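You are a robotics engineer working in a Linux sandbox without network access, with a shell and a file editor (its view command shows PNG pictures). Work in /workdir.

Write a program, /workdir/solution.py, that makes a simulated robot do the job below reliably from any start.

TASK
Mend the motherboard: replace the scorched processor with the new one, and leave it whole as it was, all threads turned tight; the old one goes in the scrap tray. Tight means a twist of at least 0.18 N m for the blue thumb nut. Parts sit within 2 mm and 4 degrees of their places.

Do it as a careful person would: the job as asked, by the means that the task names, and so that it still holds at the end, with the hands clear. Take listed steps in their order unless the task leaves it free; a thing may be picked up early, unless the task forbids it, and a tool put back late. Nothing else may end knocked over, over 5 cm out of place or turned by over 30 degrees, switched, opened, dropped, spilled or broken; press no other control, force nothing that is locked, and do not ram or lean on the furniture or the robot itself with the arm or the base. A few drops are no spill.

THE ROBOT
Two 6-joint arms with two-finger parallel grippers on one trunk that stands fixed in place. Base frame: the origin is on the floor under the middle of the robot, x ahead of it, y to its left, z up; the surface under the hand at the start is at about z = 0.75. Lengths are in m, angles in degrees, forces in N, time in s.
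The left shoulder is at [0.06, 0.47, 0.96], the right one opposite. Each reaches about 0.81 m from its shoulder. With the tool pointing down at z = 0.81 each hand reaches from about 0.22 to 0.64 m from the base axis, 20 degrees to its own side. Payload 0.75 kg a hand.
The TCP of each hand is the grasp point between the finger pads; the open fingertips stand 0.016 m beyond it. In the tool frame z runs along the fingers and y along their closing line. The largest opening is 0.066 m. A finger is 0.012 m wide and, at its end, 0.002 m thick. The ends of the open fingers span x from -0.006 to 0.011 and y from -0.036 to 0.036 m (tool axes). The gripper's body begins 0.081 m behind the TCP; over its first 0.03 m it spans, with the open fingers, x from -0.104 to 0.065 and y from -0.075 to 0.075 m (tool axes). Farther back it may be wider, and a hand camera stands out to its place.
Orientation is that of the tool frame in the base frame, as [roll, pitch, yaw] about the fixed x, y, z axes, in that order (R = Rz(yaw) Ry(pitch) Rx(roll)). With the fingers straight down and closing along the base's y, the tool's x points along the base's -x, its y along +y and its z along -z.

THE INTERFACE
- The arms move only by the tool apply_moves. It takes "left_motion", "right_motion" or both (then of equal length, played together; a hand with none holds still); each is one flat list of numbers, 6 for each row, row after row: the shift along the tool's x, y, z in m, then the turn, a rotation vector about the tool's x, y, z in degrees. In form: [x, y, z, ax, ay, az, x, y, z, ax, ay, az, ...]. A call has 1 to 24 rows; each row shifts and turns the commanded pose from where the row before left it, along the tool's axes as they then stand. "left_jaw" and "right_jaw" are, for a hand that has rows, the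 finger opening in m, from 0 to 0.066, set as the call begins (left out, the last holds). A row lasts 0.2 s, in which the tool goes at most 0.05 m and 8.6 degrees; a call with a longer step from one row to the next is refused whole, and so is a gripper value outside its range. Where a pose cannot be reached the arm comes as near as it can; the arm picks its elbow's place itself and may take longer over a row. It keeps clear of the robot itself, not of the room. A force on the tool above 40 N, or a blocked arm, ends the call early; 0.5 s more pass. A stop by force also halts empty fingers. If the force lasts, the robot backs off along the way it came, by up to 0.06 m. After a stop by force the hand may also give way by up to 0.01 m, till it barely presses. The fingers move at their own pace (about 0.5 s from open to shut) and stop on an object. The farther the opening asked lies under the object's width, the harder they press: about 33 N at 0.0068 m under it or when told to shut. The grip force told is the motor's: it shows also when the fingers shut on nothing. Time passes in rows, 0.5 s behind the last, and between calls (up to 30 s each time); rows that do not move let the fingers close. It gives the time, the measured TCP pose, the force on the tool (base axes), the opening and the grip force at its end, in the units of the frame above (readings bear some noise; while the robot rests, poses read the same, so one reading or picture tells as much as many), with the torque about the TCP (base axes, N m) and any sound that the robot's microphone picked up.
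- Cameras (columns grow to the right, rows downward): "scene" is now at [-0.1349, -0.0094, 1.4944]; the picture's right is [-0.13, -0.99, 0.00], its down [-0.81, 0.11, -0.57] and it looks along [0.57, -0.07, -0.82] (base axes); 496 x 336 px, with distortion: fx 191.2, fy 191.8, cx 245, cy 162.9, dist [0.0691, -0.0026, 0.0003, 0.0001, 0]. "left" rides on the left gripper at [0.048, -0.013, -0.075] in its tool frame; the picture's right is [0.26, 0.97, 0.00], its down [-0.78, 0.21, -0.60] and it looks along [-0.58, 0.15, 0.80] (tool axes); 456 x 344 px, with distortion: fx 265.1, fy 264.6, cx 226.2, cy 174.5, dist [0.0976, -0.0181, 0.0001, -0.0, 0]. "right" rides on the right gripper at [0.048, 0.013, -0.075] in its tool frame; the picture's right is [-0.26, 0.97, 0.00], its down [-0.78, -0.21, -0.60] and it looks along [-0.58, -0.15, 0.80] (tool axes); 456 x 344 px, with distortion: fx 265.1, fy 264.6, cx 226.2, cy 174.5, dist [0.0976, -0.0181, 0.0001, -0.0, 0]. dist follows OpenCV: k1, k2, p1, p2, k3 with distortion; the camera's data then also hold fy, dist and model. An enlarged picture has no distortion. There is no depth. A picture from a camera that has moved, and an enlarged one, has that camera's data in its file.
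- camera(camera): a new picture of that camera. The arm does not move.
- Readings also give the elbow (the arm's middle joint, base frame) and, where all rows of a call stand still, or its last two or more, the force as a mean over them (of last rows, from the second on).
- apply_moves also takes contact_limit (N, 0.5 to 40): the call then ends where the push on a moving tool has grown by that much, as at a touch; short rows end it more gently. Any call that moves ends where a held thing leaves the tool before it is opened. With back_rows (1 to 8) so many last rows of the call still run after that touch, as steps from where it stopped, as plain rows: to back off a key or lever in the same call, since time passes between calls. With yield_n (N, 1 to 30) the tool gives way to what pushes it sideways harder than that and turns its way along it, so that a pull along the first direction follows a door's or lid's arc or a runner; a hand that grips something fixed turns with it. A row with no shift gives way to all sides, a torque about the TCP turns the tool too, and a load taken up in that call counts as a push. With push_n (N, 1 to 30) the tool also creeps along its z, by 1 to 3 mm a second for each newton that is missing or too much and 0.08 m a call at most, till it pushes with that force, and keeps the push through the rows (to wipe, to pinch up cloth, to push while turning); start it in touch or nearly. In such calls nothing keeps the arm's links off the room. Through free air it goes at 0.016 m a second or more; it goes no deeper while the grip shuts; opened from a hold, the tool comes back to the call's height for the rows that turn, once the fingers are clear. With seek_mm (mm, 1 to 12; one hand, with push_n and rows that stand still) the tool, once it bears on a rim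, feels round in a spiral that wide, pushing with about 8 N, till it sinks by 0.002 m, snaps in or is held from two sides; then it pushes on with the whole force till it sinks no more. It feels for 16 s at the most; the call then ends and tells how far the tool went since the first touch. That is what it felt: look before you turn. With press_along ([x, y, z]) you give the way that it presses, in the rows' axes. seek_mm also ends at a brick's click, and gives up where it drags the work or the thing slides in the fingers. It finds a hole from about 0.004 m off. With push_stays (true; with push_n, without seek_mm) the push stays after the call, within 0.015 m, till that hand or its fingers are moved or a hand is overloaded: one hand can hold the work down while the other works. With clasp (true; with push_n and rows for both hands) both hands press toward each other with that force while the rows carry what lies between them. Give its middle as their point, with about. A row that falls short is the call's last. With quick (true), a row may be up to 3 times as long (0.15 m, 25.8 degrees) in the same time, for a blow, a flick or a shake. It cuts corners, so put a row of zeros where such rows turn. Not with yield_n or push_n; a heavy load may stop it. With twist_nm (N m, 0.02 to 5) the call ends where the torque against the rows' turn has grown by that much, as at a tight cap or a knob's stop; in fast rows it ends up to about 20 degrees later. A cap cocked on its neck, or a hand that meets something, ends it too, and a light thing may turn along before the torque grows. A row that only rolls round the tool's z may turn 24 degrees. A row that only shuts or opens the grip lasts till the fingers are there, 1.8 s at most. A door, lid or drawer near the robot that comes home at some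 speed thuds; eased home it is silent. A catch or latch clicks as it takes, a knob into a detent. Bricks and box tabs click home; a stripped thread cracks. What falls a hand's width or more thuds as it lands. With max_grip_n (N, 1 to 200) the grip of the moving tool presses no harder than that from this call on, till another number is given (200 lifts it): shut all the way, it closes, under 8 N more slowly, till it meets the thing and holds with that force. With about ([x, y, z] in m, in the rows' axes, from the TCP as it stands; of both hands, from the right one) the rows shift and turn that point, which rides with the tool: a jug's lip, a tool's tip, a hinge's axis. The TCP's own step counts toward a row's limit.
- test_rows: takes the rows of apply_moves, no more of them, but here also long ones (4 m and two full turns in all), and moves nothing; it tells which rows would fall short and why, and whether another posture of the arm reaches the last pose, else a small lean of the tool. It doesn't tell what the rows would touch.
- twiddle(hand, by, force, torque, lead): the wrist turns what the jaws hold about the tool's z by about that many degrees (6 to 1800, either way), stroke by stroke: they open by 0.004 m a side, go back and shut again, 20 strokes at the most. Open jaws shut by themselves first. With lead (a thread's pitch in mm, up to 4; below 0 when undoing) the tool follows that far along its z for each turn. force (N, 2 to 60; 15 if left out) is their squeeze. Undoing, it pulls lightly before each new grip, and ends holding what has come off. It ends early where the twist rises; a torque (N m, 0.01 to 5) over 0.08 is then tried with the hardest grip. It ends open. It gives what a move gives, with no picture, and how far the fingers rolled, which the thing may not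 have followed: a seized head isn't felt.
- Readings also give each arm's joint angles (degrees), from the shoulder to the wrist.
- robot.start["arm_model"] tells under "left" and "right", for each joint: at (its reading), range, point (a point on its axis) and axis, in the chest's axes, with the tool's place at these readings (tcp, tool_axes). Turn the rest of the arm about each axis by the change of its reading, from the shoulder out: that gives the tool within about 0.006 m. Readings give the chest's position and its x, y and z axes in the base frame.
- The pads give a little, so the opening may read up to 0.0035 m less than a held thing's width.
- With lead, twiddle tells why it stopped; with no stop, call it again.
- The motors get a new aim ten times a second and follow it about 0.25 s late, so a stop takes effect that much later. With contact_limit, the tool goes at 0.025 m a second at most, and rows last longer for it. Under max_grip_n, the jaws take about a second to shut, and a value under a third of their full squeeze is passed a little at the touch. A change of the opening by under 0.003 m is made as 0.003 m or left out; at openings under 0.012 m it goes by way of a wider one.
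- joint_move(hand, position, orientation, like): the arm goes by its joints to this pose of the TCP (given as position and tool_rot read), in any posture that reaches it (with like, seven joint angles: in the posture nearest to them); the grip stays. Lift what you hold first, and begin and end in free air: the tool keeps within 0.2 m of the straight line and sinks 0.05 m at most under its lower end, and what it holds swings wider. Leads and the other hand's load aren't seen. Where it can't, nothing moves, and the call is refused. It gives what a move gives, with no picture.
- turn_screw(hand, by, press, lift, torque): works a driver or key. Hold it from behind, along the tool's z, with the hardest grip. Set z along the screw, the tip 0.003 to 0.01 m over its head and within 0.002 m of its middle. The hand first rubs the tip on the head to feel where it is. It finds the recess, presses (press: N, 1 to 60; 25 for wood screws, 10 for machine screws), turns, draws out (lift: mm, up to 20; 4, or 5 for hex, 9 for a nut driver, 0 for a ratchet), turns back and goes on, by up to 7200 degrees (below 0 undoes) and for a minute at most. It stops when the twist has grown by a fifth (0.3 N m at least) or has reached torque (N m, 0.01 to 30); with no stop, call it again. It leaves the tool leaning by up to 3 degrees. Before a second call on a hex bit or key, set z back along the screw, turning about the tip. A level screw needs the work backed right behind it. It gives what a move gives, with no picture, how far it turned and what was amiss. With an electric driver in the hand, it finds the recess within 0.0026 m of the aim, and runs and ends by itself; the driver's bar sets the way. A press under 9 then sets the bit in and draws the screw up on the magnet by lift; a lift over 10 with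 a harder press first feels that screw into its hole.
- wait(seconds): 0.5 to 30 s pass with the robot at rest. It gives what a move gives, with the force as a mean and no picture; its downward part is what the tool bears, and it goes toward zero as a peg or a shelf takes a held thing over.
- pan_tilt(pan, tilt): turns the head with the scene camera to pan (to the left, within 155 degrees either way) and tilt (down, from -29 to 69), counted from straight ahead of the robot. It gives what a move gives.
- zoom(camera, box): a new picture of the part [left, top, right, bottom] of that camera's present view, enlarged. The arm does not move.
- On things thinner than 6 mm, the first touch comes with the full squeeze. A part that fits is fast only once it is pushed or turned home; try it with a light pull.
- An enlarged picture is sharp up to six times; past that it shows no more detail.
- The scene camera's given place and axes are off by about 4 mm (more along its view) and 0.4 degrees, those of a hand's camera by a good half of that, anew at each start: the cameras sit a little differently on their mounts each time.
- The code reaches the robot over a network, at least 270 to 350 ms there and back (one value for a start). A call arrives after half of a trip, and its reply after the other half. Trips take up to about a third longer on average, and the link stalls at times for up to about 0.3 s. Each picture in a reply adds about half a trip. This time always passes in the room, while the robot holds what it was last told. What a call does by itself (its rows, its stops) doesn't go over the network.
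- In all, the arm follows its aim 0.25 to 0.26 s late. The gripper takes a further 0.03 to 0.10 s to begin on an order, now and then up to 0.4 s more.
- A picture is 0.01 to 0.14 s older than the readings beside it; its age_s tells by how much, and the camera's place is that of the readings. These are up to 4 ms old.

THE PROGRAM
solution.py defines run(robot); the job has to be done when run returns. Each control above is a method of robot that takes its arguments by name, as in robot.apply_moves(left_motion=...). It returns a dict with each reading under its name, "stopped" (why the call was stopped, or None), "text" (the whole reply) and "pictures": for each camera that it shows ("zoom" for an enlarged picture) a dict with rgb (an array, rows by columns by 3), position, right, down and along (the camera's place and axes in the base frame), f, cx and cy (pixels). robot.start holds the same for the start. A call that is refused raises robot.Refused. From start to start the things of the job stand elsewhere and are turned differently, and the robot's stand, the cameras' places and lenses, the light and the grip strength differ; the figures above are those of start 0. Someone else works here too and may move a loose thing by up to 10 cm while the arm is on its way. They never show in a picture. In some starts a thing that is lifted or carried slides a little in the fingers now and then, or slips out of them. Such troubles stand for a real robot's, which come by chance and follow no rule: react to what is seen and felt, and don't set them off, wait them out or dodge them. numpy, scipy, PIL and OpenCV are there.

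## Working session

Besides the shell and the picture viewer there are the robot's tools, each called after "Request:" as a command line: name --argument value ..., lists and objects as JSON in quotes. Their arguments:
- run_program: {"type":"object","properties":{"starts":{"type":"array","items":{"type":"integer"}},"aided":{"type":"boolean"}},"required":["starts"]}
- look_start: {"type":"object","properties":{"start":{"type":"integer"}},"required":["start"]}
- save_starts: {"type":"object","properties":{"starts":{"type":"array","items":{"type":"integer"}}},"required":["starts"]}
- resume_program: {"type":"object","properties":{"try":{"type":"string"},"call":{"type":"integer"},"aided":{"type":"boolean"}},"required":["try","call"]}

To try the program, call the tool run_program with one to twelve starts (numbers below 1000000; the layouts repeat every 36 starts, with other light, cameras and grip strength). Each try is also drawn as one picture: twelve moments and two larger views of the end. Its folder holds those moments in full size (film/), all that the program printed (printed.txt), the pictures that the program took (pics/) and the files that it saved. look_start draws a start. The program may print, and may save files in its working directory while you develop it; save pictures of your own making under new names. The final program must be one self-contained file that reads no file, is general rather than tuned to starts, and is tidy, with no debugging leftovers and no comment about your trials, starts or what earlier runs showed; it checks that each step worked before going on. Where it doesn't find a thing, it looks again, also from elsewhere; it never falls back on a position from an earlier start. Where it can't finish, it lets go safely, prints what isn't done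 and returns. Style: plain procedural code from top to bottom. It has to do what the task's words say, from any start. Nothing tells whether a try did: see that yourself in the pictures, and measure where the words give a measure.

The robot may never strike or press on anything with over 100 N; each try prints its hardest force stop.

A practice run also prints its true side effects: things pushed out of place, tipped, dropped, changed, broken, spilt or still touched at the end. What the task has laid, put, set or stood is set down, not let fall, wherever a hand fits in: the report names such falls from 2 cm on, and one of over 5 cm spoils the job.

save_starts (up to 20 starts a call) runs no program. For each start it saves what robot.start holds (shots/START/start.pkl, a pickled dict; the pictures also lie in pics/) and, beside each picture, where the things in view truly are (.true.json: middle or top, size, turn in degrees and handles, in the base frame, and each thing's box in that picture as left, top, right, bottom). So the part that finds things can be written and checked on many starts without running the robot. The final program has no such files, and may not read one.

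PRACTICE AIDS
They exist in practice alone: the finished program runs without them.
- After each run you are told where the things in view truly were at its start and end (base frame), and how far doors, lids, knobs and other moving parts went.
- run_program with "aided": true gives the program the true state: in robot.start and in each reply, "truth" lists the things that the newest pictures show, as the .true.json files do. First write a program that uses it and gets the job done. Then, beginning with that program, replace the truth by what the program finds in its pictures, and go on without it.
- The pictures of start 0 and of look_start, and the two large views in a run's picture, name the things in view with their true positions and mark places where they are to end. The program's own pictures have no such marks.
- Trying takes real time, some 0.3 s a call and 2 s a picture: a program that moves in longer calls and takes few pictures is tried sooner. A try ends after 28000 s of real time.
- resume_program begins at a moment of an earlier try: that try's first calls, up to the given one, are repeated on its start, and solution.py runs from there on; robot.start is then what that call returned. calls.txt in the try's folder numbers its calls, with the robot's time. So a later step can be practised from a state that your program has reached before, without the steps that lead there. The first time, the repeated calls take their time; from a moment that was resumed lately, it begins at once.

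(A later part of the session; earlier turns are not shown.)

```bash
cd /workdir && cat src/c_arm.py
```

```text
# ---------------------------------------------------------------- the arms

# A joint rests beyond its command by its sag, give or take its friction; both grow with the arm's reach.
SAG = np.radians([[0, -0.22, 0.4, 0, 0, 0], [0, 2.7, 0, 0, 0, 0]])
FRICTION = np.radians([[0.13, 0.05, 0.38, 0.12, 0.16, 0.11], [0, 1.62, 0, 0, 0, 0]])
TRIM_LIMIT = np.radians([0.2, 0.9, 0.4, 0.25, 0.3, 0.3])
TRIM_GAIN = np.array([0.4, 0.6, 0.15, 0.3, 0.3, 0.4])
PLUMB = 1.18 * DEG  # the lean that puts the wrist right over the fingertips
CARRY_Z = 0.84


def new_arm(world, name):
    start = world["robot"].start
    model, chest = start["arm_model"][name], np.array(start["chest position"])
    home = pose(chest + model["tcp"])
    home[:3, :3] = Rotation.from_matrix(np.transpose(model["tool_axes"])).as_matrix()
    axes = np.array(model["axis"])[REAL_JOINTS]
    arm = dict(name=name, robot=world["robot"], home=home @ TIPS, axes=axes / norm(axes, axis=1)[:, None],
               pivots=np.array(model["point"])[REAL_JOINTS] + chest,
               home_joints=np.radians(model["at"])[REAL_JOINTS], limits=np.radians(model["range"])[REAL_JOINTS],
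               error=(np.zeros(6), 0.0), trim=np.zeros((2, 6)), adrift=True)
    take_readings(arm, start)
    arm["aim"] = arm["read"]
    return arm


def take_readings(arm, reply):
    name = arm["name"]
    arm["read"] = pose(reply[name + "_position"],
                       Rotation.from_euler("xyz", reply[name + "_tool_rot"], degrees=True).as_rotvec()) @ TIPS
    joints = np.radians(reply[name + "_joint angles"])[REAL_JOINTS]
    T, J = forward(arm, joints)
    noise = np.diag([0.03] * 3 + [2.0] * 3)
    arm["joints"] = joints + J.T @ np.linalg.solve(J @ J.T + noise, gap(T, arm["read"]))
    arm["opening"] = reply[name + "_grip_width"]
    arm["reply"] = reply
    odd(reply)  # trace(


def forward(arm, joints):
    """The tool's pose and the Jacobian at these joint angles."""
    T, axes, pivots = np.eye(4), [], []
    for axis, pivot, angle in zip(arm["axes"], arm["pivots"], joints - arm["home_joints"]):
        axes.append(T[:3, :3] @ axis)
        pivots.append(transform(T, pivot))
        turn = pose(turn=axis * angle)
        turn[:3, 3] = pivot - turn[:3, :3] @ pivot
        T = T @ turn
    T = T @ arm["home"]
    return T, np.vstack([np.cross(axes, T[:3, 3] - pivots).T, np.transpose(axes)])


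def joints_for(arm, T, joints):
    """The joint angles, near the given ones, that bring the tool to T."""
    for _ in range(12):
        now, J = forward(arm, joints)
        step = J.T @ np.linalg.solve(J @ J.T + 1e-5 * np.eye(6), gap(now, T))
        joints = joints + np.clip(step, -0.3, 0.3)
        if norm(step) < 1e-4:
            break
    return joints


def bearing(arm, point):
    away = np.asarray(point)[:2] - arm["pivots"][1, :2]
    return np.arctan2(away[1], away[0])


def distance(arm, points):
    return norm(np.asarray(points)[..., :2] - arm["pivots"][1, :2], axis=-1)


def wrist_at(arm, T):
    return transform(T @ inv(arm["home"]), arm["pivots"][4])


def stretch(arm, T):
    """Distance from shoulder to wrist with the tool truly at T."""
    return norm(wrist_at(arm, as_read(arm, T)) - arm["pivots"][1])


def roll_of(arm, T):
    return wrap(heading_of(T) - bearing(arm, T[:3, 3]))


def anchor(arm):
    """Rows count from the commanded pose, which is known again after a move by the joints."""
    T = raised(arm["aim"], 0.004)
    angles = Rotation.from_matrix(T[:3, :3]).as_euler("xyz", degrees=True)
    try:
        take_readings(arm, arm["robot"].joint_move(hand=arm["name"], position=(T @ inv(TIPS))[:3, 3].tolist(),
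                                                   orientation=angles.tolist()))
    except arm["robot"].Refused:
        return
    arm["adrift"] = bool(arm["reply"]["stopped"])
    arm["aim"] = arm["read"] if arm["adrift"] else T


def misreading(arm, point):
    """What has to be added to a reading near this point to give the true tool pose."""
    error, where = arm["error"]
    swing = level((0, 0, 0), bearing(arm, point) - where)
    return np.r_[error[:3], swing[:3, :3] @ error[3:]]


def tool(arm):
    return nudged(arm["read"], misreading(arm, arm["read"][:3, 3]))


def as_read(arm, T):
    return nudged(T, -misreading(arm, T[:3, 3]))


def line_to(start, end, stride=0.03, swing=7 * DEG):
    way = gap(start, end)
    count = int(max(norm(way[:3]) / stride, norm(way[3:]) / swing)) + 1
    return [nudged(start, way * (k + 1) / count) for k in range(count)]


def send(arm, poses, jaw=None, **options):
    """Command the poses in turn; returns why the arm stopped early, or None."""
    name, swing = arm["name"], (24 if "quick" in options else 8.3) * DEG
    aims = [aim for last, T in zip([arm["aim"]] + poses, poses) for aim in line_to(last, T, 0.04, swing)]
    for first in range(0, len(aims), 24):
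        rows = []
        for aim in aims[first:first + 24]:
            step = TIPS @ inv(arm["aim"]) @ aim @ inv(TIPS)
            shift, turn = step[:3, 3].round(4), (turn_of(step) / DEG).round(2)  # as the robot rounds them
            rows += [*shift, *turn]
            arm["aim"] = arm["aim"] @ inv(TIPS) @ pose(shift, turn * DEG) @ TIPS
        if jaw is not None:
            options[name + "_jaw"] = float(jaw)
        take_readings(arm, arm["robot"].apply_moves(**{name + "_motion": [float(x) for x in rows]}, **options))
        if arm["reply"]["stopped"]:
            arm.update(aim=arm["read"], adrift=True)
            return arm["reply"]["stopped"]
    return None


def set_jaw(arm, opening, rows=3, **options):
    return send(arm, [arm["aim"]] * rows, jaw=opening, **options)


def travel(arm, target):
    """Go through free air to a true pose, turning the way that the wrist's stops allow."""
    if arm["adrift"]:
        anchor(arm)
    arm["trim"] = arm["trim"] / 2
    ends = [arm["aim"], raised(as_read(arm, target), 0.003 + 0.06 * distance(arm, target[:3, 3]) ** 2)]
    rolls = [roll_of(arm, T) for T in ends]
    tilts = [pose(T[:3, 3]) @ inv(level(T[:3, 3], heading_of(T))) @ T for T in ends]
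    way, path = gap(*tilts), []
    sweep = abs(rolls[1] - rolls[0]) + abs(bearing(arm, ends[1][:3, 3]) - bearing(arm, ends[0][:3, 3]))
    count = int(max(norm(way[:3]) / 0.03, (sweep + norm(way[3:])) / (6.5 * DEG))) + 1
    for share in np.arange(1, count + 1) / count:
        T = nudged(tilts[0], way * share)
        path.append(nudged(T, [0, 0, 0, 0, 0, bearing(arm, T[:3, 3]) + rolls[0] + share * (rolls[1] - rolls[0])]))
    return send(arm, path)


def drive(arm, goals, free=True, **options):
    """Lead the joints through the goals, each commanded ahead by its friction, and let them rest at the last."""
    reach = np.array([1, distance(arm, wrist_at(arm, arm["read"]))])
    lag = reach @ SAG + np.outer([1, -1], reach @ FRICTION) + arm["trim"]
    way, commands = np.zeros(6), []
    for last, goal in zip([arm["joints"]] + goals, goals):
        way = np.where(np.abs(goal - last) > 0.02 * DEG, np.sign(goal - last), way)
        commands.append(goal - lag.mean(0) + way * (lag[0] - lag[1]) / 2)
    commands += [commands[-1]] * 2 + [goals[-1] - lag.mean(0)]
    stopped = send(arm, [forward(arm, joints)[0] for joints in commands], **options)
    if free and not stopped:
        trim = arm["trim"] + TRIM_GAIN * np.array([way < 0, way > 0]) * (arm["joints"] - goals[-1])
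        arm["trim"] = np.clip(trim, -TRIM_LIMIT, TRIM_LIMIT)
    return stopped


def follow(arm, path, **options):
    goals = [arm["joints"]]
    for T in path:
        goals.append(joints_for(arm, as_read(arm, T), goals[-1]))
    return drive(arm, goals[1:], **options)


def fine_step(arm, target):
    """The turn of shoulder and wrist that gives the target's place and heading; the tool tilts a little."""
    step = np.zeros(6)
    J = forward(arm, arm["joints"])[1]
    step[[1, 3, 4, 5]] = np.linalg.solve(J[[0, 1, 2, 5]][:, [1, 3, 4, 5]], gap(tool(arm), target)[[0, 1, 2, 5]])
    return step


def steer(arm, target, within=0.001, rounds=4):
    """Bring the tool to a near target; the wrist makes the finest shifts."""
    for _ in range(rounds):
        miss = gap(tool(arm), target)
        if (np.abs(miss) > [0.003, 0.003, 0.005, DEG, DEG, 3 * DEG]).any():
            follow(arm, line_to(tool(arm), target, 0.008))
        else:
            step = fine_step(arm, target)
            step[1] *= abs(miss[2]) > max(within, 0.0012)
            if norm(step * [0, 1, 0, 0.21, 0.21, 0.06]) < within:
                return
            drive(arm, [arm["joints"] + step])
        trace("steer", gap(tool(arm), target), fine_step(arm, target)[3:] * 210, arm["reply"]["time_s"])
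        if arm["reply"]["stopped"]:
            return


def dip(arm, depth):
    """The turn of the shoulder that lowers the tool so far; against a stop, each mm gives about 0.6 N."""
    return np.eye(6)[1] * -depth / forward(arm, arm["joints"])[1][2, 1]


def probe(arm, depth):
    """Try gently to go down (or up) so far, without pushing sideways; returns how far the tool went."""
    height = arm["read"][2, 3]
    drive(arm, [arm["joints"] + dip(arm, depth * share) for share in (0.5, 1)], free=False)
    trace("probe %.1f -> %.1f" % (depth * 1e3, (height - arm["read"][2, 3]) * 1e3), tool(arm)[:3, 3] * 1e3)
    return height - arm["read"][2, 3]


def over(arm, target, height):
    """The pose from which a dip of the shoulder alone leads to the target."""
    away = target[:3, 3] - arm["pivots"][1]
    return pose(height * np.r_[-away[:2] * away[2] / (away[:2] @ away[:2]), 1]) @ target


def touch_down(arm):
    return any(probe(arm, 0.005) < 0.0012 for _ in range(8))


def rise(arm, height=CARRY_Z):
    start = tool(arm)
    low = raised(start, 0.012)
    high = raised(start, max(height - start[2, 3], 0.016))
    return follow(arm, line_to(start, low, 0.004) + line_to(low, high, 0.015))


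def strain(arm, T):
    """How awkward a pose is: the elbow should stay bent, the tool upright, the wrist off its stop,
    the camera clear of the robot's base and the gripper's body clear of the leaflet."""
    roll = abs(roll_of(arm, T))
    camera, nose = transform(T, [(0.044, 0, -0.09), (-0.108, 0, -0.1)])[:, 0]
    excess = [(stretch(arm, T) - 0.57) / 0.005, (np.pi - tilt_of(T)) / (5 * DEG),
              (0.235 - camera) / 0.005, (nose - 0.62) / 0.02, (roll - 150 * DEG) / DEG]
    return roll + (np.maximum(excess, 0) ** 2).sum()


def park(arm):
    home = hand_down((0.25, 0.55 * np.sign(arm["pivots"][1, 1]), 1.03), 0)
    if tool(arm)[2, 3] < CARRY_Z - 0.015:
        rise(arm)
    if norm(gap(tool(arm), home)[:3]) > 0.04:
        travel(arm, home)


def finger_edges(opening):
    """Points on the fingers' outlines as the hand camera sees them, their directions and outsides."""
    parts = []
    for s in (-1, 1):
        far, near = (np.array([x, s * opening / 2, 0]) for x in (-0.00485, 0.00485))
        back = near + [0, s * 0.0023, 0]
        for a, b, out in ((far, near, (0, -s, 0)), (far, far + [-0.0105, s * 0.0029, -0.03], (0, -s, 0)),
                          (back, back + [0.0061, s * 0.0127, -0.03], (1, 0, 0))):
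            points, directions = polyline([a, b], norm(b - a) / 12, 0.001)
            parts.append(np.hstack([points, directions, np.tile(out, (len(points), 1))]))
    return np.split(np.vstack(parts), 3, axis=1)


def finger_solids(opening, grow=0.0):
    return [np.array([[x + np.sign(x) * grow, s * (opening / 2 + y), z]
                      for xs, ys, z in (((-0.005, 0.005), (-grow, 0.0023 + grow), grow),
                                        ((-0.023, 0.017), (0.004 - grow, 0.027 + grow), -0.058))
                      for x in xs for y in ys]) for s in (-1, 1)]


def calibrate_camera(arm):
    """Find where the hand camera sits on the gripper from the outlines of the fingers."""
    views = []
    for opening in (0.04, 0.066):
        set_jaw(arm, opening)
        pic = arm["robot"].camera(camera=arm["name"])["pictures"][arm["name"]]
        views.append((pic, finger_edges(arm["opening"])))
    mount = stated = inv(arm["read"]) @ stated_pose(pic)
    for reach in (30, 14, 5, 2):
        matches = []
        for pic, (points, directions, outward) in views:
            pixels, normals = edge_normals(pic, mount, points, directions, outward)
            found, strength = find_edges(-np.log(grey(pic) + 20), pixels, normals, reach)
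            good = strength > 0.2
            matches.append((pic, points[good], found[good], normals[good]))

        def misses(T):
            return np.concatenate([((project(p, T, x) - u) * n).sum(1) for p, x, u, n in matches]) / 0.3

        mount = solve_pose(misses, mount, stated, [0.004] * 3 + [0.2 * DEG] * 3)
    arm["mount"], arm["stated"] = mount, stated
    return (np.abs(misses(mount)) < 2).sum() > 115


def hand_view(arm, pic):
    return dict(pic=pic, cam=tool(arm) @ arm["mount"],
                hidden=hull_mask(pic, arm["mount"], finger_solids(arm["opening"], 0.0006)))


def close_up(arm, points):
    return hand_view(arm, enlarged(arm["robot"], arm["name"], arm["whole"], tool(arm) @ arm["mount"], points))


def look(world, arm, search=False):
    """A hand picture and the camera's pose; tells whether the board was seen well enough to fix it."""
    pic = arm["whole"] = arm["robot"].camera(camera=arm["name"])["pictures"][arm["name"]]
    view = hand_view(arm, pic)
    cam = camera_from_board(world, view, search)
    view["fixed"] = cam is not None
    if view["fixed"]:
        trace("look", view["count"], gap(tool(arm), cam @ inv(arm["mount"])))
        arm["error"] = gap(arm["read"], cam @ inv(arm["mount"])), bearing(arm, arm["read"][:3, 3])
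        view["cam"] = cam
    keep(arm, view, world)
    return view


def find_hand(world, arm):
    """Look at the board from above until the arm's true pose is known."""
    middle = world["board"][:3, 3]
    ahead = bearing(arm, middle)
    for height, turn in ((0.88, 0), (0.92, 0.4), (0.86, -0.4)):
        back = max(distance(arm, middle) - 0.53, 0.04)
        travel(arm, hand_down(middle + [-back * np.cos(ahead), -back * np.sin(ahead), height], ahead + turn))
        set_jaw(arm, 0.066, 1)
        if look(world, arm, True)["fixed"]:
            return
    raise RuntimeError("the %s hand cannot make out the board" % arm["name"])
```

```bash
cd /workdir && cat src/d_things.py
```

```text
# ---------------------------------------------------------------- the parts in pictures

# Each part's frame has its origin in the middle of its underside.
NUT_RADIUS, NUT_HEIGHT, NUT_COLLAR, NUT_BORE = 0.01255, 0.015, 0.004, 0.0033
CHIP_BASE, CHIP_HEIGHT, CHIP_RIM = 0.0011, 0.0047, 0.002
CHIP_OUTLINE = [(-0.0157, -0.01875), (0.0225, -0.01875), (0.0225, 0.01875), (-0.0225, 0.01875), (-0.0225, -0.01195)]
CHIP_LID = [(-0.0125, -0.0172), (0.0201, -0.0172), (0.0201, 0.0172), (-0.0201, 0.0172), (-0.0201, -0.0096)]
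CHIP_MARK = [(-0.0106, -0.014), (-0.0091, -0.0058), (-0.01725, -0.0071)]
SINK_HEIGHT, STRAP_TOP, FIN_PITCH = 0.035, 0.007, 0.00391


def outline(corners, z, spacing=0.002, trim=0.001):
    """Points of a level, anticlockwise polygon, its direction at each, and the way out."""
    points, directions = polyline([(*corner, z) for corner in [*corners, corners[0]]], spacing, trim)
    return np.stack([points, directions, np.cross(directions, (0, 0, 1))], 1)


def rectangle(x, y, z):
    return outline([(-x, -y), (x, -y), (x, y), (-x, y)], z)


def circle(radius, z, count):
    angles = np.arange(count) * 2 * np.pi / count
    out = np.column_stack([np.cos(angles), np.sin(angles), np.zeros(count)])
    return np.stack([radius * out + (0, 0, z), np.cross((0, 0, 1), out), out], 1)


def facing(edges, eye):
    """How far outside each edge the eye is for each metre that it is above it."""
    return ((eye - edges[:, 0]) * edges[:, 2]).sum(1) / np.maximum(eye[2] - edges[:, 0, 2], 1e-3)


def silhouette(top, depth, eye):
    edges = top.copy()
    edges[facing(top, eye) > 0, 0, 2] -= depth
    return edges


def layer(view, name):
    """The picture as one number a pixel, high where it has the named quality."""
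    if name not in view:
        r, g, b = cv2.split(cv2.GaussianBlur(view["pic"]["rgb"].astype(np.float32), (0, 0), 0.6))
        view.update(grey=grey(view["pic"]), fins=np.log(g + 20), dark=-np.log(b + 20), pale=0.5 * np.log(r + 20),
                    blue=(b - 0.5 * (r + g)) / 70,
                    green=2 * (g - np.maximum(r, b)) / (g + 40), yellow=(np.minimum(r, g) - b) / (r + 40),
                    metal=2 * (r - b) / (b + 30), red=(r - np.maximum(g, b)) / (r + 40))
    return view[name]


def nut_edges(eye):
    """For a part seen from `eye`: layers of the picture, each with the edges across which it falls."""
    return [("blue", silhouette(circle(NUT_RADIUS, NUT_HEIGHT, 60), NUT_HEIGHT - NUT_COLLAR, eye)),
            ("dark", circle(NUT_BORE, NUT_HEIGHT, 20))]


def chip_edges(eye):
    base, lid = outline(CHIP_OUTLINE, CHIP_BASE), outline(CHIP_LID, CHIP_HEIGHT)
    slope = CHIP_RIM / (CHIP_HEIGHT - CHIP_BASE)
    lid[:, 0, 2] = CHIP_BASE + CHIP_RIM / np.maximum(facing(lid, eye), slope)  # the lid's side mirrors the rim
    return [("green", silhouette(base[facing(base, eye) > -0.85 * slope], CHIP_BASE, eye)), ("pale", lid),
            ("yellow", outline(CHIP_MARK, CHIP_HEIGHT, 0.0016, 0.0015))]


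def sink_edges(eye):
    strap = silhouette(rectangle(0.077, 0.013, STRAP_TOP), 0.003, eye)
    sights = strap[:, 0] + (eye - strap[:, 0]) / norm(eye) * np.linspace(0, 0.06, 20)[:, None, None]
    strap = strap[~(np.abs(sights) < [0.033, 0.03, SINK_HEIGHT + 0.002]).all(2).any(0)]
    fin = outline([(-0.0007, -0.027), (0.0007, -0.027), (0.0007, 0.027), (-0.0007, 0.027)], SINK_HEIGHT, 0.012, 0.0007)
    fins = np.vstack([fin + np.outer([1, 0, 0], [(k - 7.5) * FIN_PITCH, 0, 0]) for k in range(16)])
    rim = np.abs(fins[:, 0, :2] * fins[:, 2, :2]).max(1) > np.where(fins[:, 2, 0], 0.0295, 0)
    far = rim & (facing(fins, eye) < 0)
    return [("metal", np.vstack([strap, fins[far]])), ("fins", fins[~rim & (np.abs(fins[:, 0, 1]) < 0.025)])]


def match_edges(view, name, pixels, normals, reach):
    """The edges of one layer near the pixels; colour is blurred, so they snap to edges of brightness."""
    found, strength = find_edges(layer(view, name), pixels, normals, reach)
    (down, fall), (up, climb) = (find_edges(layer(view, "grey"), found, s * normals, 1.5) for s in (1, -1))
    sharp = np.where((fall > climb)[:, None], down, up)
    return np.where((np.maximum(fall, climb) > 12)[:, None], sharp, found), strength > 0.07


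def fit_part(view, edges_of, guess, spread, reach=0.004):
    """The pose near the guess at which the part's edges match the picture, and the share that match."""
    pic, cam, T = view["pic"], view["cam"], guess
    scale = pic["f"] / norm(guess[:3, 3] - cam[:3, 3])
    noise = max(0.4, 0.0001 * scale)
    seen = np.ones(pic["rgb"].shape[:2], np.float32) - view["hidden"]
    for share in (1, 0.5, 0.25, 0, 0):
        matches, count, local = [], 0, inv(T) @ cam
        for name, edges in edges_of(local[:3, 3]):
            if len(edges) and (name != "fins" or share < 0.5):
                pixels, normals = edge_normals(pic, local, *edges.transpose(1, 0, 2))
                found, clear = match_edges(view, name, pixels, normals, max(share * reach * scale, 5 * noise))
                free = sample(seen, np.array([pixels, found])).min(0) > 0.99
                count += free.sum()
                matches.append(np.hstack([edges[:, 0], found, normals])[free & clear])
        points, found, normals = np.split(np.vstack(matches), [3, 5], axis=1)
        if len(points) < 12:
            return guess, 0.0

        def misses(U):
            return ((project(pic, inv(U) @ cam, points) - found) * normals).sum(1) / noise

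        T = solve_pose(misses, T, guess, spread)
    view.setdefault("drawn", []).append((project(pic, inv(T) @ cam, points), found))  # trace(
    return T, (np.abs(misses(T)) < 2.5).sum() / max(count, 40)


def nut_guesses(view, near):
    middles = find_blue(view["pic"], view["cam"], near[2] + 0.0095)
    return [level(middle - [0, 0, 0.0095], 0) for middle in sorted(middles, key=lambda middle: norm(middle - near))]


def chip_guesses(view, near):
    """Poses about the yellow marks at which a processor's rim covers much green, the likeliest first."""
    pic, cam, guesses = view["pic"], view["cam"], []
    scale = pic["f"] / norm(near - cam[:3, 3])
    green = np.exp(-(cv2.distanceTransform(np.uint8(layer(view, "green") < 0.1), cv2.DIST_L2, 3) / scale / 0.0015) ** 2)
    rim = outline(CHIP_OUTLINE, CHIP_BASE, 0.004)
    mark = np.array([*np.mean(CHIP_MARK, 0), CHIP_HEIGHT])
    rings = [rim[:, 0] + out * rim[:, 2] + [0, 0, up] - mark for out, up in ((-0.001, 0), (-0.007, 0.003), (0.005, 0))]
    heights = [near[2] + CHIP_HEIGHT, *np.arange(0.754, 0.786, 0.006)][:9 if cam[2, 3] < 1.2 else 1]
    nearby = cv2.blur(np.float32(layer(view, "green") > 0.2), (int(0.04 * scale),) * 2)
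    marks = [p.mean(0) for p in blobs(layer(view, "yellow") > 0.14, 2e-6 * scale ** 2) if len(p) < 6e-5 * scale ** 2]
    marks.sort(key=lambda pixel: -nearby[int(pixel[1]), int(pixel[0])])
    for tilt, count in ((0, 1), (0.25, 8), (0.5, 10)):
        turns = np.array([pose(turn=tilt * way[2]) @ level((0, 0, 0), yaw)
                          for way in circle(1, 0, count) for yaw in np.arange(0, 360, 6) * DEG])
        shapes = np.einsum("kij,nj->kni", turns[:, :3, :3], np.vstack(rings))
        for pixel in marks[:5]:
            places = [on_plane(pic, cam, pixel, z)[0] for z in heights]
            scores = np.array([sample(green, project(pic, cam, shapes + place)).reshape(len(turns), 3, -1).mean(2)
                               for place in places]) @ [1, -1, -0.5] - 0.1 * tilt
            i, k = np.unravel_index(scores.argmax(), scores.shape)
            guesses.append((scores[i, k], pose(places[i]) @ turns[k] @ pose(-mark)))
    view["scores"] = sorted([g[0] for g in guesses])[::-1]  # trace(
    return [T for score, T in sorted(guesses, key=lambda guess: -guess[0]) if score > 0.13][:6]


def sink_guesses(view, near):
    """The place and turn of the stripes that the fins make."""
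    pic, cam, step, half = view["pic"], view["cam"], 0.001, 0.2
    middle = near + [0, 0, SINK_HEIGHT]
    top = from_above(pic, cam, layer(view, "pale"), middle, half, step)
    top = np.clip(top - cv2.GaussianBlur(top, (0, 0), 1.5), -0.08, 0.08)
    dy, dx = np.gradient(top)
    grain = np.hypot(*[cv2.GaussianBlur(m, (0, 0), 18) for m in (dx * dx - dy * dy, 2 * dx * dy)])
    v, u = np.meshgrid(*[np.fft.fftfreq(len(top), step)] * 2, indexing="ij")
    spectrum = np.fft.fft2(top * cv2.circle(np.zeros_like(top), cv2.minMaxLoc(grain)[3], 50, 1, -1))
    power = cv2.GaussianBlur(np.abs(spectrum) ** 2, (0, 0), 1.5) * (np.abs(np.hypot(u, v) * FIN_PITCH - 1) < 0.2)
    wave = np.array([u.flat[power.argmax()], v.flat[power.argmax()]])
    stripes = np.abs(np.fft.ifft2(spectrum * np.exp(-((u - wave[0]) ** 2 + (v - wave[1]) ** 2) / 50 ** 2)))
    middle = middle + [*blobs(stripes >= 0.4 * stripes.max(), 1)[0].mean(0) * step - half, 0]
    lift = np.clip((cam[2, 3] - middle[2]) * (1 - norm(wave) * FIN_PITCH), TABLE_Z - near[2], 0.03)
    middle = on_plane(pic, cam, project(pic, cam, middle), middle[2] + lift * (cam[2, 3] < 1.2))[0]
    return [level(middle - [0, 0, SINK_HEIGHT], np.arctan2(wave[1], wave[0]))]


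def is_scorched(view, T):
    points = transform(T, [[(0.003, 0, CHIP_HEIGHT), (0, 0.002, CHIP_HEIGHT), (0.005, -0.003, CHIP_HEIGHT)],
                           [(-0.016, 0.003, CHIP_HEIGHT), (-0.016, 0.012, CHIP_HEIGHT), (0.017, 0.013, CHIP_HEIGHT)]])
    middle, border = np.median(sample(grey(view["pic"]), project(view["pic"], view["cam"], points)), 1)
    return middle < 0.6 * border


# depth: height of the fingertips in a grip; widths: the opening in a grip across the part's y and x.
NUT = dict(edges=nut_edges, guesses=nut_guesses, box=(-0.0125, 0.0125, -0.0125, 0.0125, 0, NUT_HEIGHT),
           depth=0.002, widths=(0.0245, 0.0245), alike=DEG, match=0.6)
CHIP = dict(edges=chip_edges, guesses=chip_guesses, box=(-0.0225, 0.0225, -0.019, 0.019, 0, CHIP_HEIGHT),
            depth=-0.001, widths=(0.036, 0.0435), alike=2 * np.pi, match=0.5)
SINK = dict(edges=sink_edges, guesses=sink_guesses, box=(-0.077, 0.077, -0.027, 0.027, 0, SINK_HEIGHT),
            depth=0.013, widths=(0.0535, 0.0594), alike=np.pi, match=0.55)


def facing_like(thing, T, yaw):
    """Of the poses in which the thing looks as at T, the one whose turn is nearest to yaw."""
    return T @ level((0, 0, 0), round(wrap(yaw - yaw_of(T)) / thing["alike"]) * thing["alike"])


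def is_other(world, thing, view, T):
    """Whether what shows at T is the thing's twin."""
    eye, twin = view["cam"][:3, 3], thing.get("twin")
    if thing["box"] == CHIP["box"]:
        return is_scorched(view, T) != thing["scorched"]
    if twin is None:
        return False
    sight = T[:3, 3] - eye
    return norm(np.cross(world["things"][twin]["pose"][:3, 3] - eye, sight)) < 0.015 * norm(sight)
```

```bash
cd /workdir && cat src/e_handling.py
```

```text
# ---------------------------------------------------------------- the bench seen from the head

BENCH = (0.22, 0.66, -0.48, 0.48, TABLE_Z, TABLE_Z)
GRID_MIDDLE, GRID_HALF, GRID_STEP = np.array([0.44, 0, TABLE_Z]), 0.48, 0.004


def survey(world, extend=False):
    """With the arms out of the way, note where the board and the tray are and where the mat is bare."""
    for arm in world["arms"]:
        park(arm)
    map_board(world, extend)
    view = dict(pic=scene_zoom(world, box_points(BENCH)), cam=world["eye"])
    keep(None, view, world)
    reds = blobs(layer(view, "red") > 0.25, 200)
    if reds:
        corners = on_plane(view["pic"], view["cam"], reds[0], TABLE_Z + 0.015)
        world["tray"] = np.array([*cv2.minAreaRect(np.float32(corners[:, :2]))[0], TABLE_Z + 0.004])
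    top = from_above(view["pic"], view["cam"], np.float32(view["pic"]["rgb"]), GRID_MIDDLE, GRID_HALF, GRID_STEP)
    places = GRID_MIDDLE[:2] - GRID_HALF + GRID_STEP * np.dstack(np.indices(top.shape[:2])[::-1])
    inside = ((places > [BENCH[0], BENCH[2]]) & (places < [0.6, BENCH[3]])).all(2)
    light, tint = top[..., 2], (top[..., 2] - top[..., 0]) / (top[..., 2] + 30)
    usual = np.percentile(tint[inside], 60)
    bare = inside & (light > 0.62 * np.median(light[inside])) & (tint > 0.55 * usual) & (tint < usual + 0.15)
    on_board = np.abs(transform(inv(world["board"]), np.dstack([places, light * 0]))[..., :2] - [0, -0.005]) < [0.11, 0.1]
    bare = cv2.medianBlur(np.uint8(bare & ~on_board.all(2)), 3)
    world.update(places=places, room=cv2.distanceTransform(bare, cv2.DIST_L2, 5) * GRID_STEP)


def free_spot(world, thing, grip, arms):
    """A pose on the bare mat at which the first arm can set the thing down and all the arms reach it."""
    places, room, long = world["places"], world["room"], thing["box"] == SINK["box"]
    cost = 10 * norm(places - thing["pose"][:2, 3], axis=2) + (np.maximum(0.285 - places[..., 0], 0) / 0.015) ** 2
    for arm in arms:
        cost += (np.maximum(np.abs(distance(arm, places) - 0.41) - 0.14, 0) / 0.015) ** 2
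    if thing["box"] != CHIP["box"]:
        cost += 5 * np.all([distance(arm, places) < 0.66 for arm in world["arms"]], 0)
    options = []
    for yaw in np.arange(0, 360, 15) * DEG:
        spare = room - thing["box"][3] - 0.022
        for end in (-0.07, 0.07) * long:
            shift = np.round(end * np.array([np.sin(yaw), np.cos(yaw)]) / GRID_STEP).astype(int)
            spare = np.minimum(spare, np.roll(room, shift, (0, 1)) - 0.028)
        total = cost + (np.maximum(0.02 - spare, 0) / 0.012) ** 2 + (np.minimum(spare, 0) / 0.002) ** 2
        T = level([*places.reshape(-1, 2)[total.argmin()], TABLE_Z], yaw)
        options.append((total.min() + strain(arms[0], T @ grip), T))
    trace("spot", *min(options, key=lambda option: option[0]))
    return min(options, key=lambda option: option[0])[1]


def sightings(world, thing):
    """Where the head sees something like the thing: round its last place first, then all over the bench."""
    middles = [(x, y) for x in (0.5, 0.32) for y in (0.3, 0.1, -0.1, -0.3)]
    for x, y in [thing["pose"][:2, 3]] + middles:
        for arm in world["arms"]:
            park(arm)
        area = box_points((x - 0.13, x + 0.13, y - 0.15, y + 0.15, TABLE_Z, TABLE_Z))
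        view = dict(pic=scene_zoom(world, area), cam=world["eye"], hidden=0)
        keep(None, view, world)
        yield from [T for T in thing["guesses"](view, np.array([x, y, TABLE_Z + 0.008]))
                    if not is_other(world, thing, view, T)]


# ---------------------------------------------------------------- picking and placing

LEANS = [PLUMB, *(s * lean * DEG for lean in range(4, 27, 3) for s in (1, -1))]


def nearer_arm(world, point):
    return min(world["arms"], key=lambda arm: distance(arm, point))


def best_fit(world, thing, view, guesses, spread):
    fits = [fit_part(view, thing["edges"], guess, spread) for guess in guesses]
    fits = [fit for fit in fits if fit[1] > thing["match"] and not is_other(world, thing, view, fit[0])]
    return max(fits, key=lambda fit: fit[1], default=(None, 0.0))


def see(world, arm, thing, view=None):
    """Update the thing's pose from a hand picture, enlarged unless one is given; False if it does not show."""
    guess, spread = thing["pose"], [0.006, 0.006, 0.006, 0.15, 0.15, 0.15]
    view = view or close_up(arm, transform(guess, box_points(thing["box"], 0.007)))
    T, share = best_fit(world, thing, view, [guess], spread)
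    if share < 0.8:
        guesses = [facing_like(thing, U, yaw_of(guess)) for U in thing["guesses"](view, guess[:3, 3])]
        T, share = max((T, share), best_fit(world, thing, view, guesses[:4], spread), key=lambda fit: fit[1])
    keep(arm, view, world)
    trace("see", thing["name"], share, *([] if T is None else [T, "board", inv(world["board"]) @ T, "hand", (inv(tool(arm)) @ T)[:3, 3] * 1e3]))
    if T is not None:
        thing["pose"] = T
    return T is not None


def crowding(view, thing):
    """For a grip across the thing's y and x, how much of the fingers' room is taken by something dark."""
    shares, image = [], layer(view, "grey")
    for turn, half in ((0, thing["box"][3]), (np.pi / 2, thing["box"][1])):
        zone = [[(x, s * (half + y), 0.008) for x in np.linspace(-0.01, 0.01, 9) for y in np.linspace(0.002, 0.014, 7)]
                for s in (-1, 1)]
        pixels = project(view["pic"], view["cam"], transform(thing["pose"] @ level((0, 0, 0), turn), zone))
        dark = sample(image, pixels) < 0.68 * np.median(image[view["hidden"] == 0])
        shares.append(dark.mean())
    trace("crowding", *shares)
    return np.array(shares) - min(shares)


def hover(world, thing, turn=0.0):
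    """Bring the nearer hand over the thing's last known place and look for the thing from there."""
    point = thing["pose"][:3, 3]
    arm = nearer_arm(world, point)
    ahead, back = bearing(arm, point), max(distance(arm, point) - 0.55, 0.01)
    for other in world["arms"]:
        if other is not arm:
            park(other)
    travel(arm, hand_down([*point[:2] - back * np.array([np.cos(ahead), np.sin(ahead)]), CARRY_Z], ahead + turn))
    set_jaw(arm, 0.066, 1)
    view = look(world, arm)
    if not see(world, arm, thing, view):
        return False
    on_holder = thing["box"] == CHIP["box"] and not is_on_board(world, thing["pose"])
    thing["crowding"] = crowding(view, thing) * on_holder
    return True


def is_on_board(world, T):
    return (np.abs((inv(world["board"]) @ T)[:2, 3]) < [0.1, 0.09]).all()


def find(world, thing):
    if thing["known"] and hover(world, thing):
        return
    tried = []
    for T in sightings(world, thing):
        if T[0, 3] > 0.24 and all(norm(T[:2, 3] - place) > 0.03 for place in tried):
            tried.append(T[:2, 3])
            thing.update(pose=facing_like(thing, T, yaw_of(thing["pose"])), known=True, failed=np.zeros(2))
            if hover(world, thing) or hover(world, thing, 100 * DEG):
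                return
    raise RuntimeError("the %s was not found" % thing["name"])


def grip_on(thing, side, lean):
    """The tool's pose in the thing's frame, with the camera looking along one of its four sides."""
    return hand_down((0, 0, thing["depth"] + 0.004 * abs(lean)), side * np.pi / 2, lean)


def plan_grip(world, thing, target=None):
    """The cost, arm, side and lean of the best grip on the thing that also suits the target, if one is given."""
    ends, options = [T for T in (thing["pose"], target) if T is not None], []
    in_socket = thing["box"] == CHIP["box"] and any(norm((T - world["board"])[:2, 3]) < 0.008 for T in ends)
    for arm in world["arms"]:
        for side in range(0, 4, 1 + in_socket):
            for lean in LEANS:
                cost = max(strain(arm, T @ grip_on(thing, side, lean)) for T in ends) + (lean / (8 * DEG)) ** 2
                cost += 300 * thing["crowding"][side % 2] + 60 * (thing["failed"] - thing["failed"].min())[side % 2]
                options.append((cost, arm, side, lean))
    return min(options, key=lambda option: option[0])


def check_hold(world, arm, thing):
    """Whether the thing is in the fingers; measures how it lies there."""
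    if np.abs(arm["opening"] - np.array(thing["widths"])).min() > 0.005:
        return False
    thing["pose"] = tool(arm) @ inv(arm["grip"])
    if see(world, arm, thing):
        arm["grip"] = inv(thing["pose"]) @ tool(arm)
    return True


def pick(world, arm, thing, side, lean):
    """Take the thing and lift it; False if it is not where it was or does not come along."""
    grip, clear = grip_on(thing, side, lean), thing["box"][5] - thing["depth"] + 0.012
    trace("PICK", thing["name"], arm["name"], side, lean / DEG)
    grasp = thing["pose"] @ grip
    travel(arm, raised(grasp, CARRY_Z - grasp[2, 3]))
    set_jaw(arm, min(thing["widths"][side % 2] + 0.011, 0.066), 1)
    for height in (clear + 0.012, clear):
        steer(arm, thing["pose"] @ pose((0, 0, height)) @ grip, 0.002, 2)
        expected = thing["pose"]
        if height == clear:
            look(world, arm)
        if not see(world, arm, thing) or norm(gap(expected, thing["pose"])[:3]) > 0.015:
            return False
    steer(arm, thing["pose"] @ pose((0, 0, clear - 0.006)) @ grip, 0.001, 2)
    grasp = thing["pose"] @ grip
    if thing["depth"] < 0:
        steer(arm, over(arm, grasp, 0.004), 0.001, 3)
        for _ in range(3):
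            left = tool(arm)[2, 3] - grasp[2, 3]
            if left < 0.0005 or probe(arm, left + 0.001) < 0.0004:
                break
    else:
        steer(arm, grasp, 0.001, 3)
    if not see(world, arm, thing) or norm(gap(tool(arm), thing["pose"] @ grip)[:3]) > 0.0045:
        thing["failed"][side % 2] += 1
        return False
    set_jaw(arm, 0)
    arm["grip"] = inv(thing["pose"]) @ tool(arm)
    st(arm, world["board"], "shut")  # trace(
    rise(arm)
    return check_hold(world, arm, thing)


def let_go(arm):
    probe(arm, 0)
    set_jaw(arm, min(arm["opening"] + 0.01, 0.066))


def carry(world, arm, thing, target, height):
    """Bring the held thing to this height over the target; False if it is lost on the way."""
    T = target @ arm["grip"]
    travel(arm, raised(T, CARRY_Z - T[2, 3]))
    if not arm["reply"]["stopped"]:
        steer(arm, raised(T, height + 0.012), 0.003, 1)
    look(world, arm)
    if check_hold(world, arm, thing):
        steer(arm, raised(target, height) @ arm["grip"], 0.002, 3)
        return True
    thing["pose"] = level([*tool(arm)[:2, 3], TABLE_Z + 0.01], yaw_of(thing["pose"]))
    return False


def set_down(world, arm, thing, target):
    """Set the held thing on a level surface; True if it was still held when it touched."""
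    trace("SET DOWN", thing["name"], target)
    if not carry(world, arm, thing, target, 0.009):
        return False
    touch_down(arm)
    held = check_hold(world, arm, thing)
    let_go(arm)
    rise(arm)
    thing["failed"] = np.zeros(2)
    return held


def land(world, arm, thing, target):
    """Lower the held thing lightly until it rests, aiming through the target; False if it is lost."""
    steer(arm, over(arm, target @ arm["grip"], 0.0045), 0.0004, 6)
    probe(arm, tool(arm)[2, 3] - (target @ arm["grip"])[2, 3] + 0.005)
    look(world, arm)
    return check_hold(world, arm, thing)


def aims_round(target):
    return [pose(shift) @ target for shift in [(0, 0, 0)] * 2 + list(circle(0.0012, 0, 5)[:, 0])]


def insert(world, arm, thing, seat, entry):
    """Fit the held thing into its seat, whose guides begin `entry` above it; it stays held if it will not go in."""
    trace("INSERT", thing["name"])
    if not carry(world, arm, thing, seat, entry + 0.008):
        return False
    look(world, arm)
    for target in aims_round(raised(seat, entry - 0.001)):
        if not land(world, arm, thing, target):
            return False
        if thing["pose"][2, 3] < seat[2, 3] + entry - 0.002:
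            steer(arm, raised(seat, 0.001) @ arm["grip"], 0.002, 1)
            touch_down(arm)
            if check_hold(world, arm, thing) and thing["pose"][2, 3] < seat[2, 3] + 0.45 * entry:
                let_go(arm)
                rise(arm, seat[2, 3] + thing["box"][5] + 0.01)
                look(world, arm)
                return see(world, arm, thing) and is_seated(thing, seat)
        steer(arm, raised(tool(arm), seat[2, 3] + entry + 0.004 - thing["pose"][2, 3]), 0.001, 1)
    rise(arm)
    return False


def is_seated(thing, seat):
    miss = gap(thing["pose"], seat)
    return norm(miss[:2]) < 0.002 and miss[2] < 0.0017 and norm(miss[3:]) < 3 * DEG


def holds(arm):
    return arm["reply"][arm["name"] + "_grip_force"] > 5 and arm["opening"] > 0.003


def put_aside(world, arm, thing, *others):
    """Set the held thing on the mat, where this arm and the others reach it."""
    return set_down(world, arm, thing, free_spot(world, thing, arm["grip"], [arm, *others]))


def bring(world, thing, goal, finish):
    """Take the thing to the pose goal() and call finish(arm, pose) there, until that succeeds.

    Where no one grip suits both ends, the thing is set on the mat in between.
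    """
    for _ in range(9):
        survey(world)
        find(world, thing)
        target = goal()
        cost, arm, side, lean = plan_grip(world, thing, target)
        easiest = plan_grip(world, thing)
        taker = nearer_arm(world, target[:3, 3])
        needed = min(strain(taker, target @ grip_on(thing, s, x)) + (x / (8 * DEG)) ** 2 for s in (0, 2) for x in LEANS)
        direct = cost < max(easiest[0], needed) + 25
        trace("BRING", thing["name"], cost, easiest[0], needed, direct)
        if not direct:
            arm, side, lean = easiest[1:]
        for other in world["arms"]:
            if other is not arm:
                park(other)
        if pick(world, arm, thing, side, lean) and direct and finish(arm, target):
            return
        if holds(arm):
            put_aside(world, arm, thing, taker)
    raise RuntimeError("the %s could not be brought to its place" % thing["name"])
```

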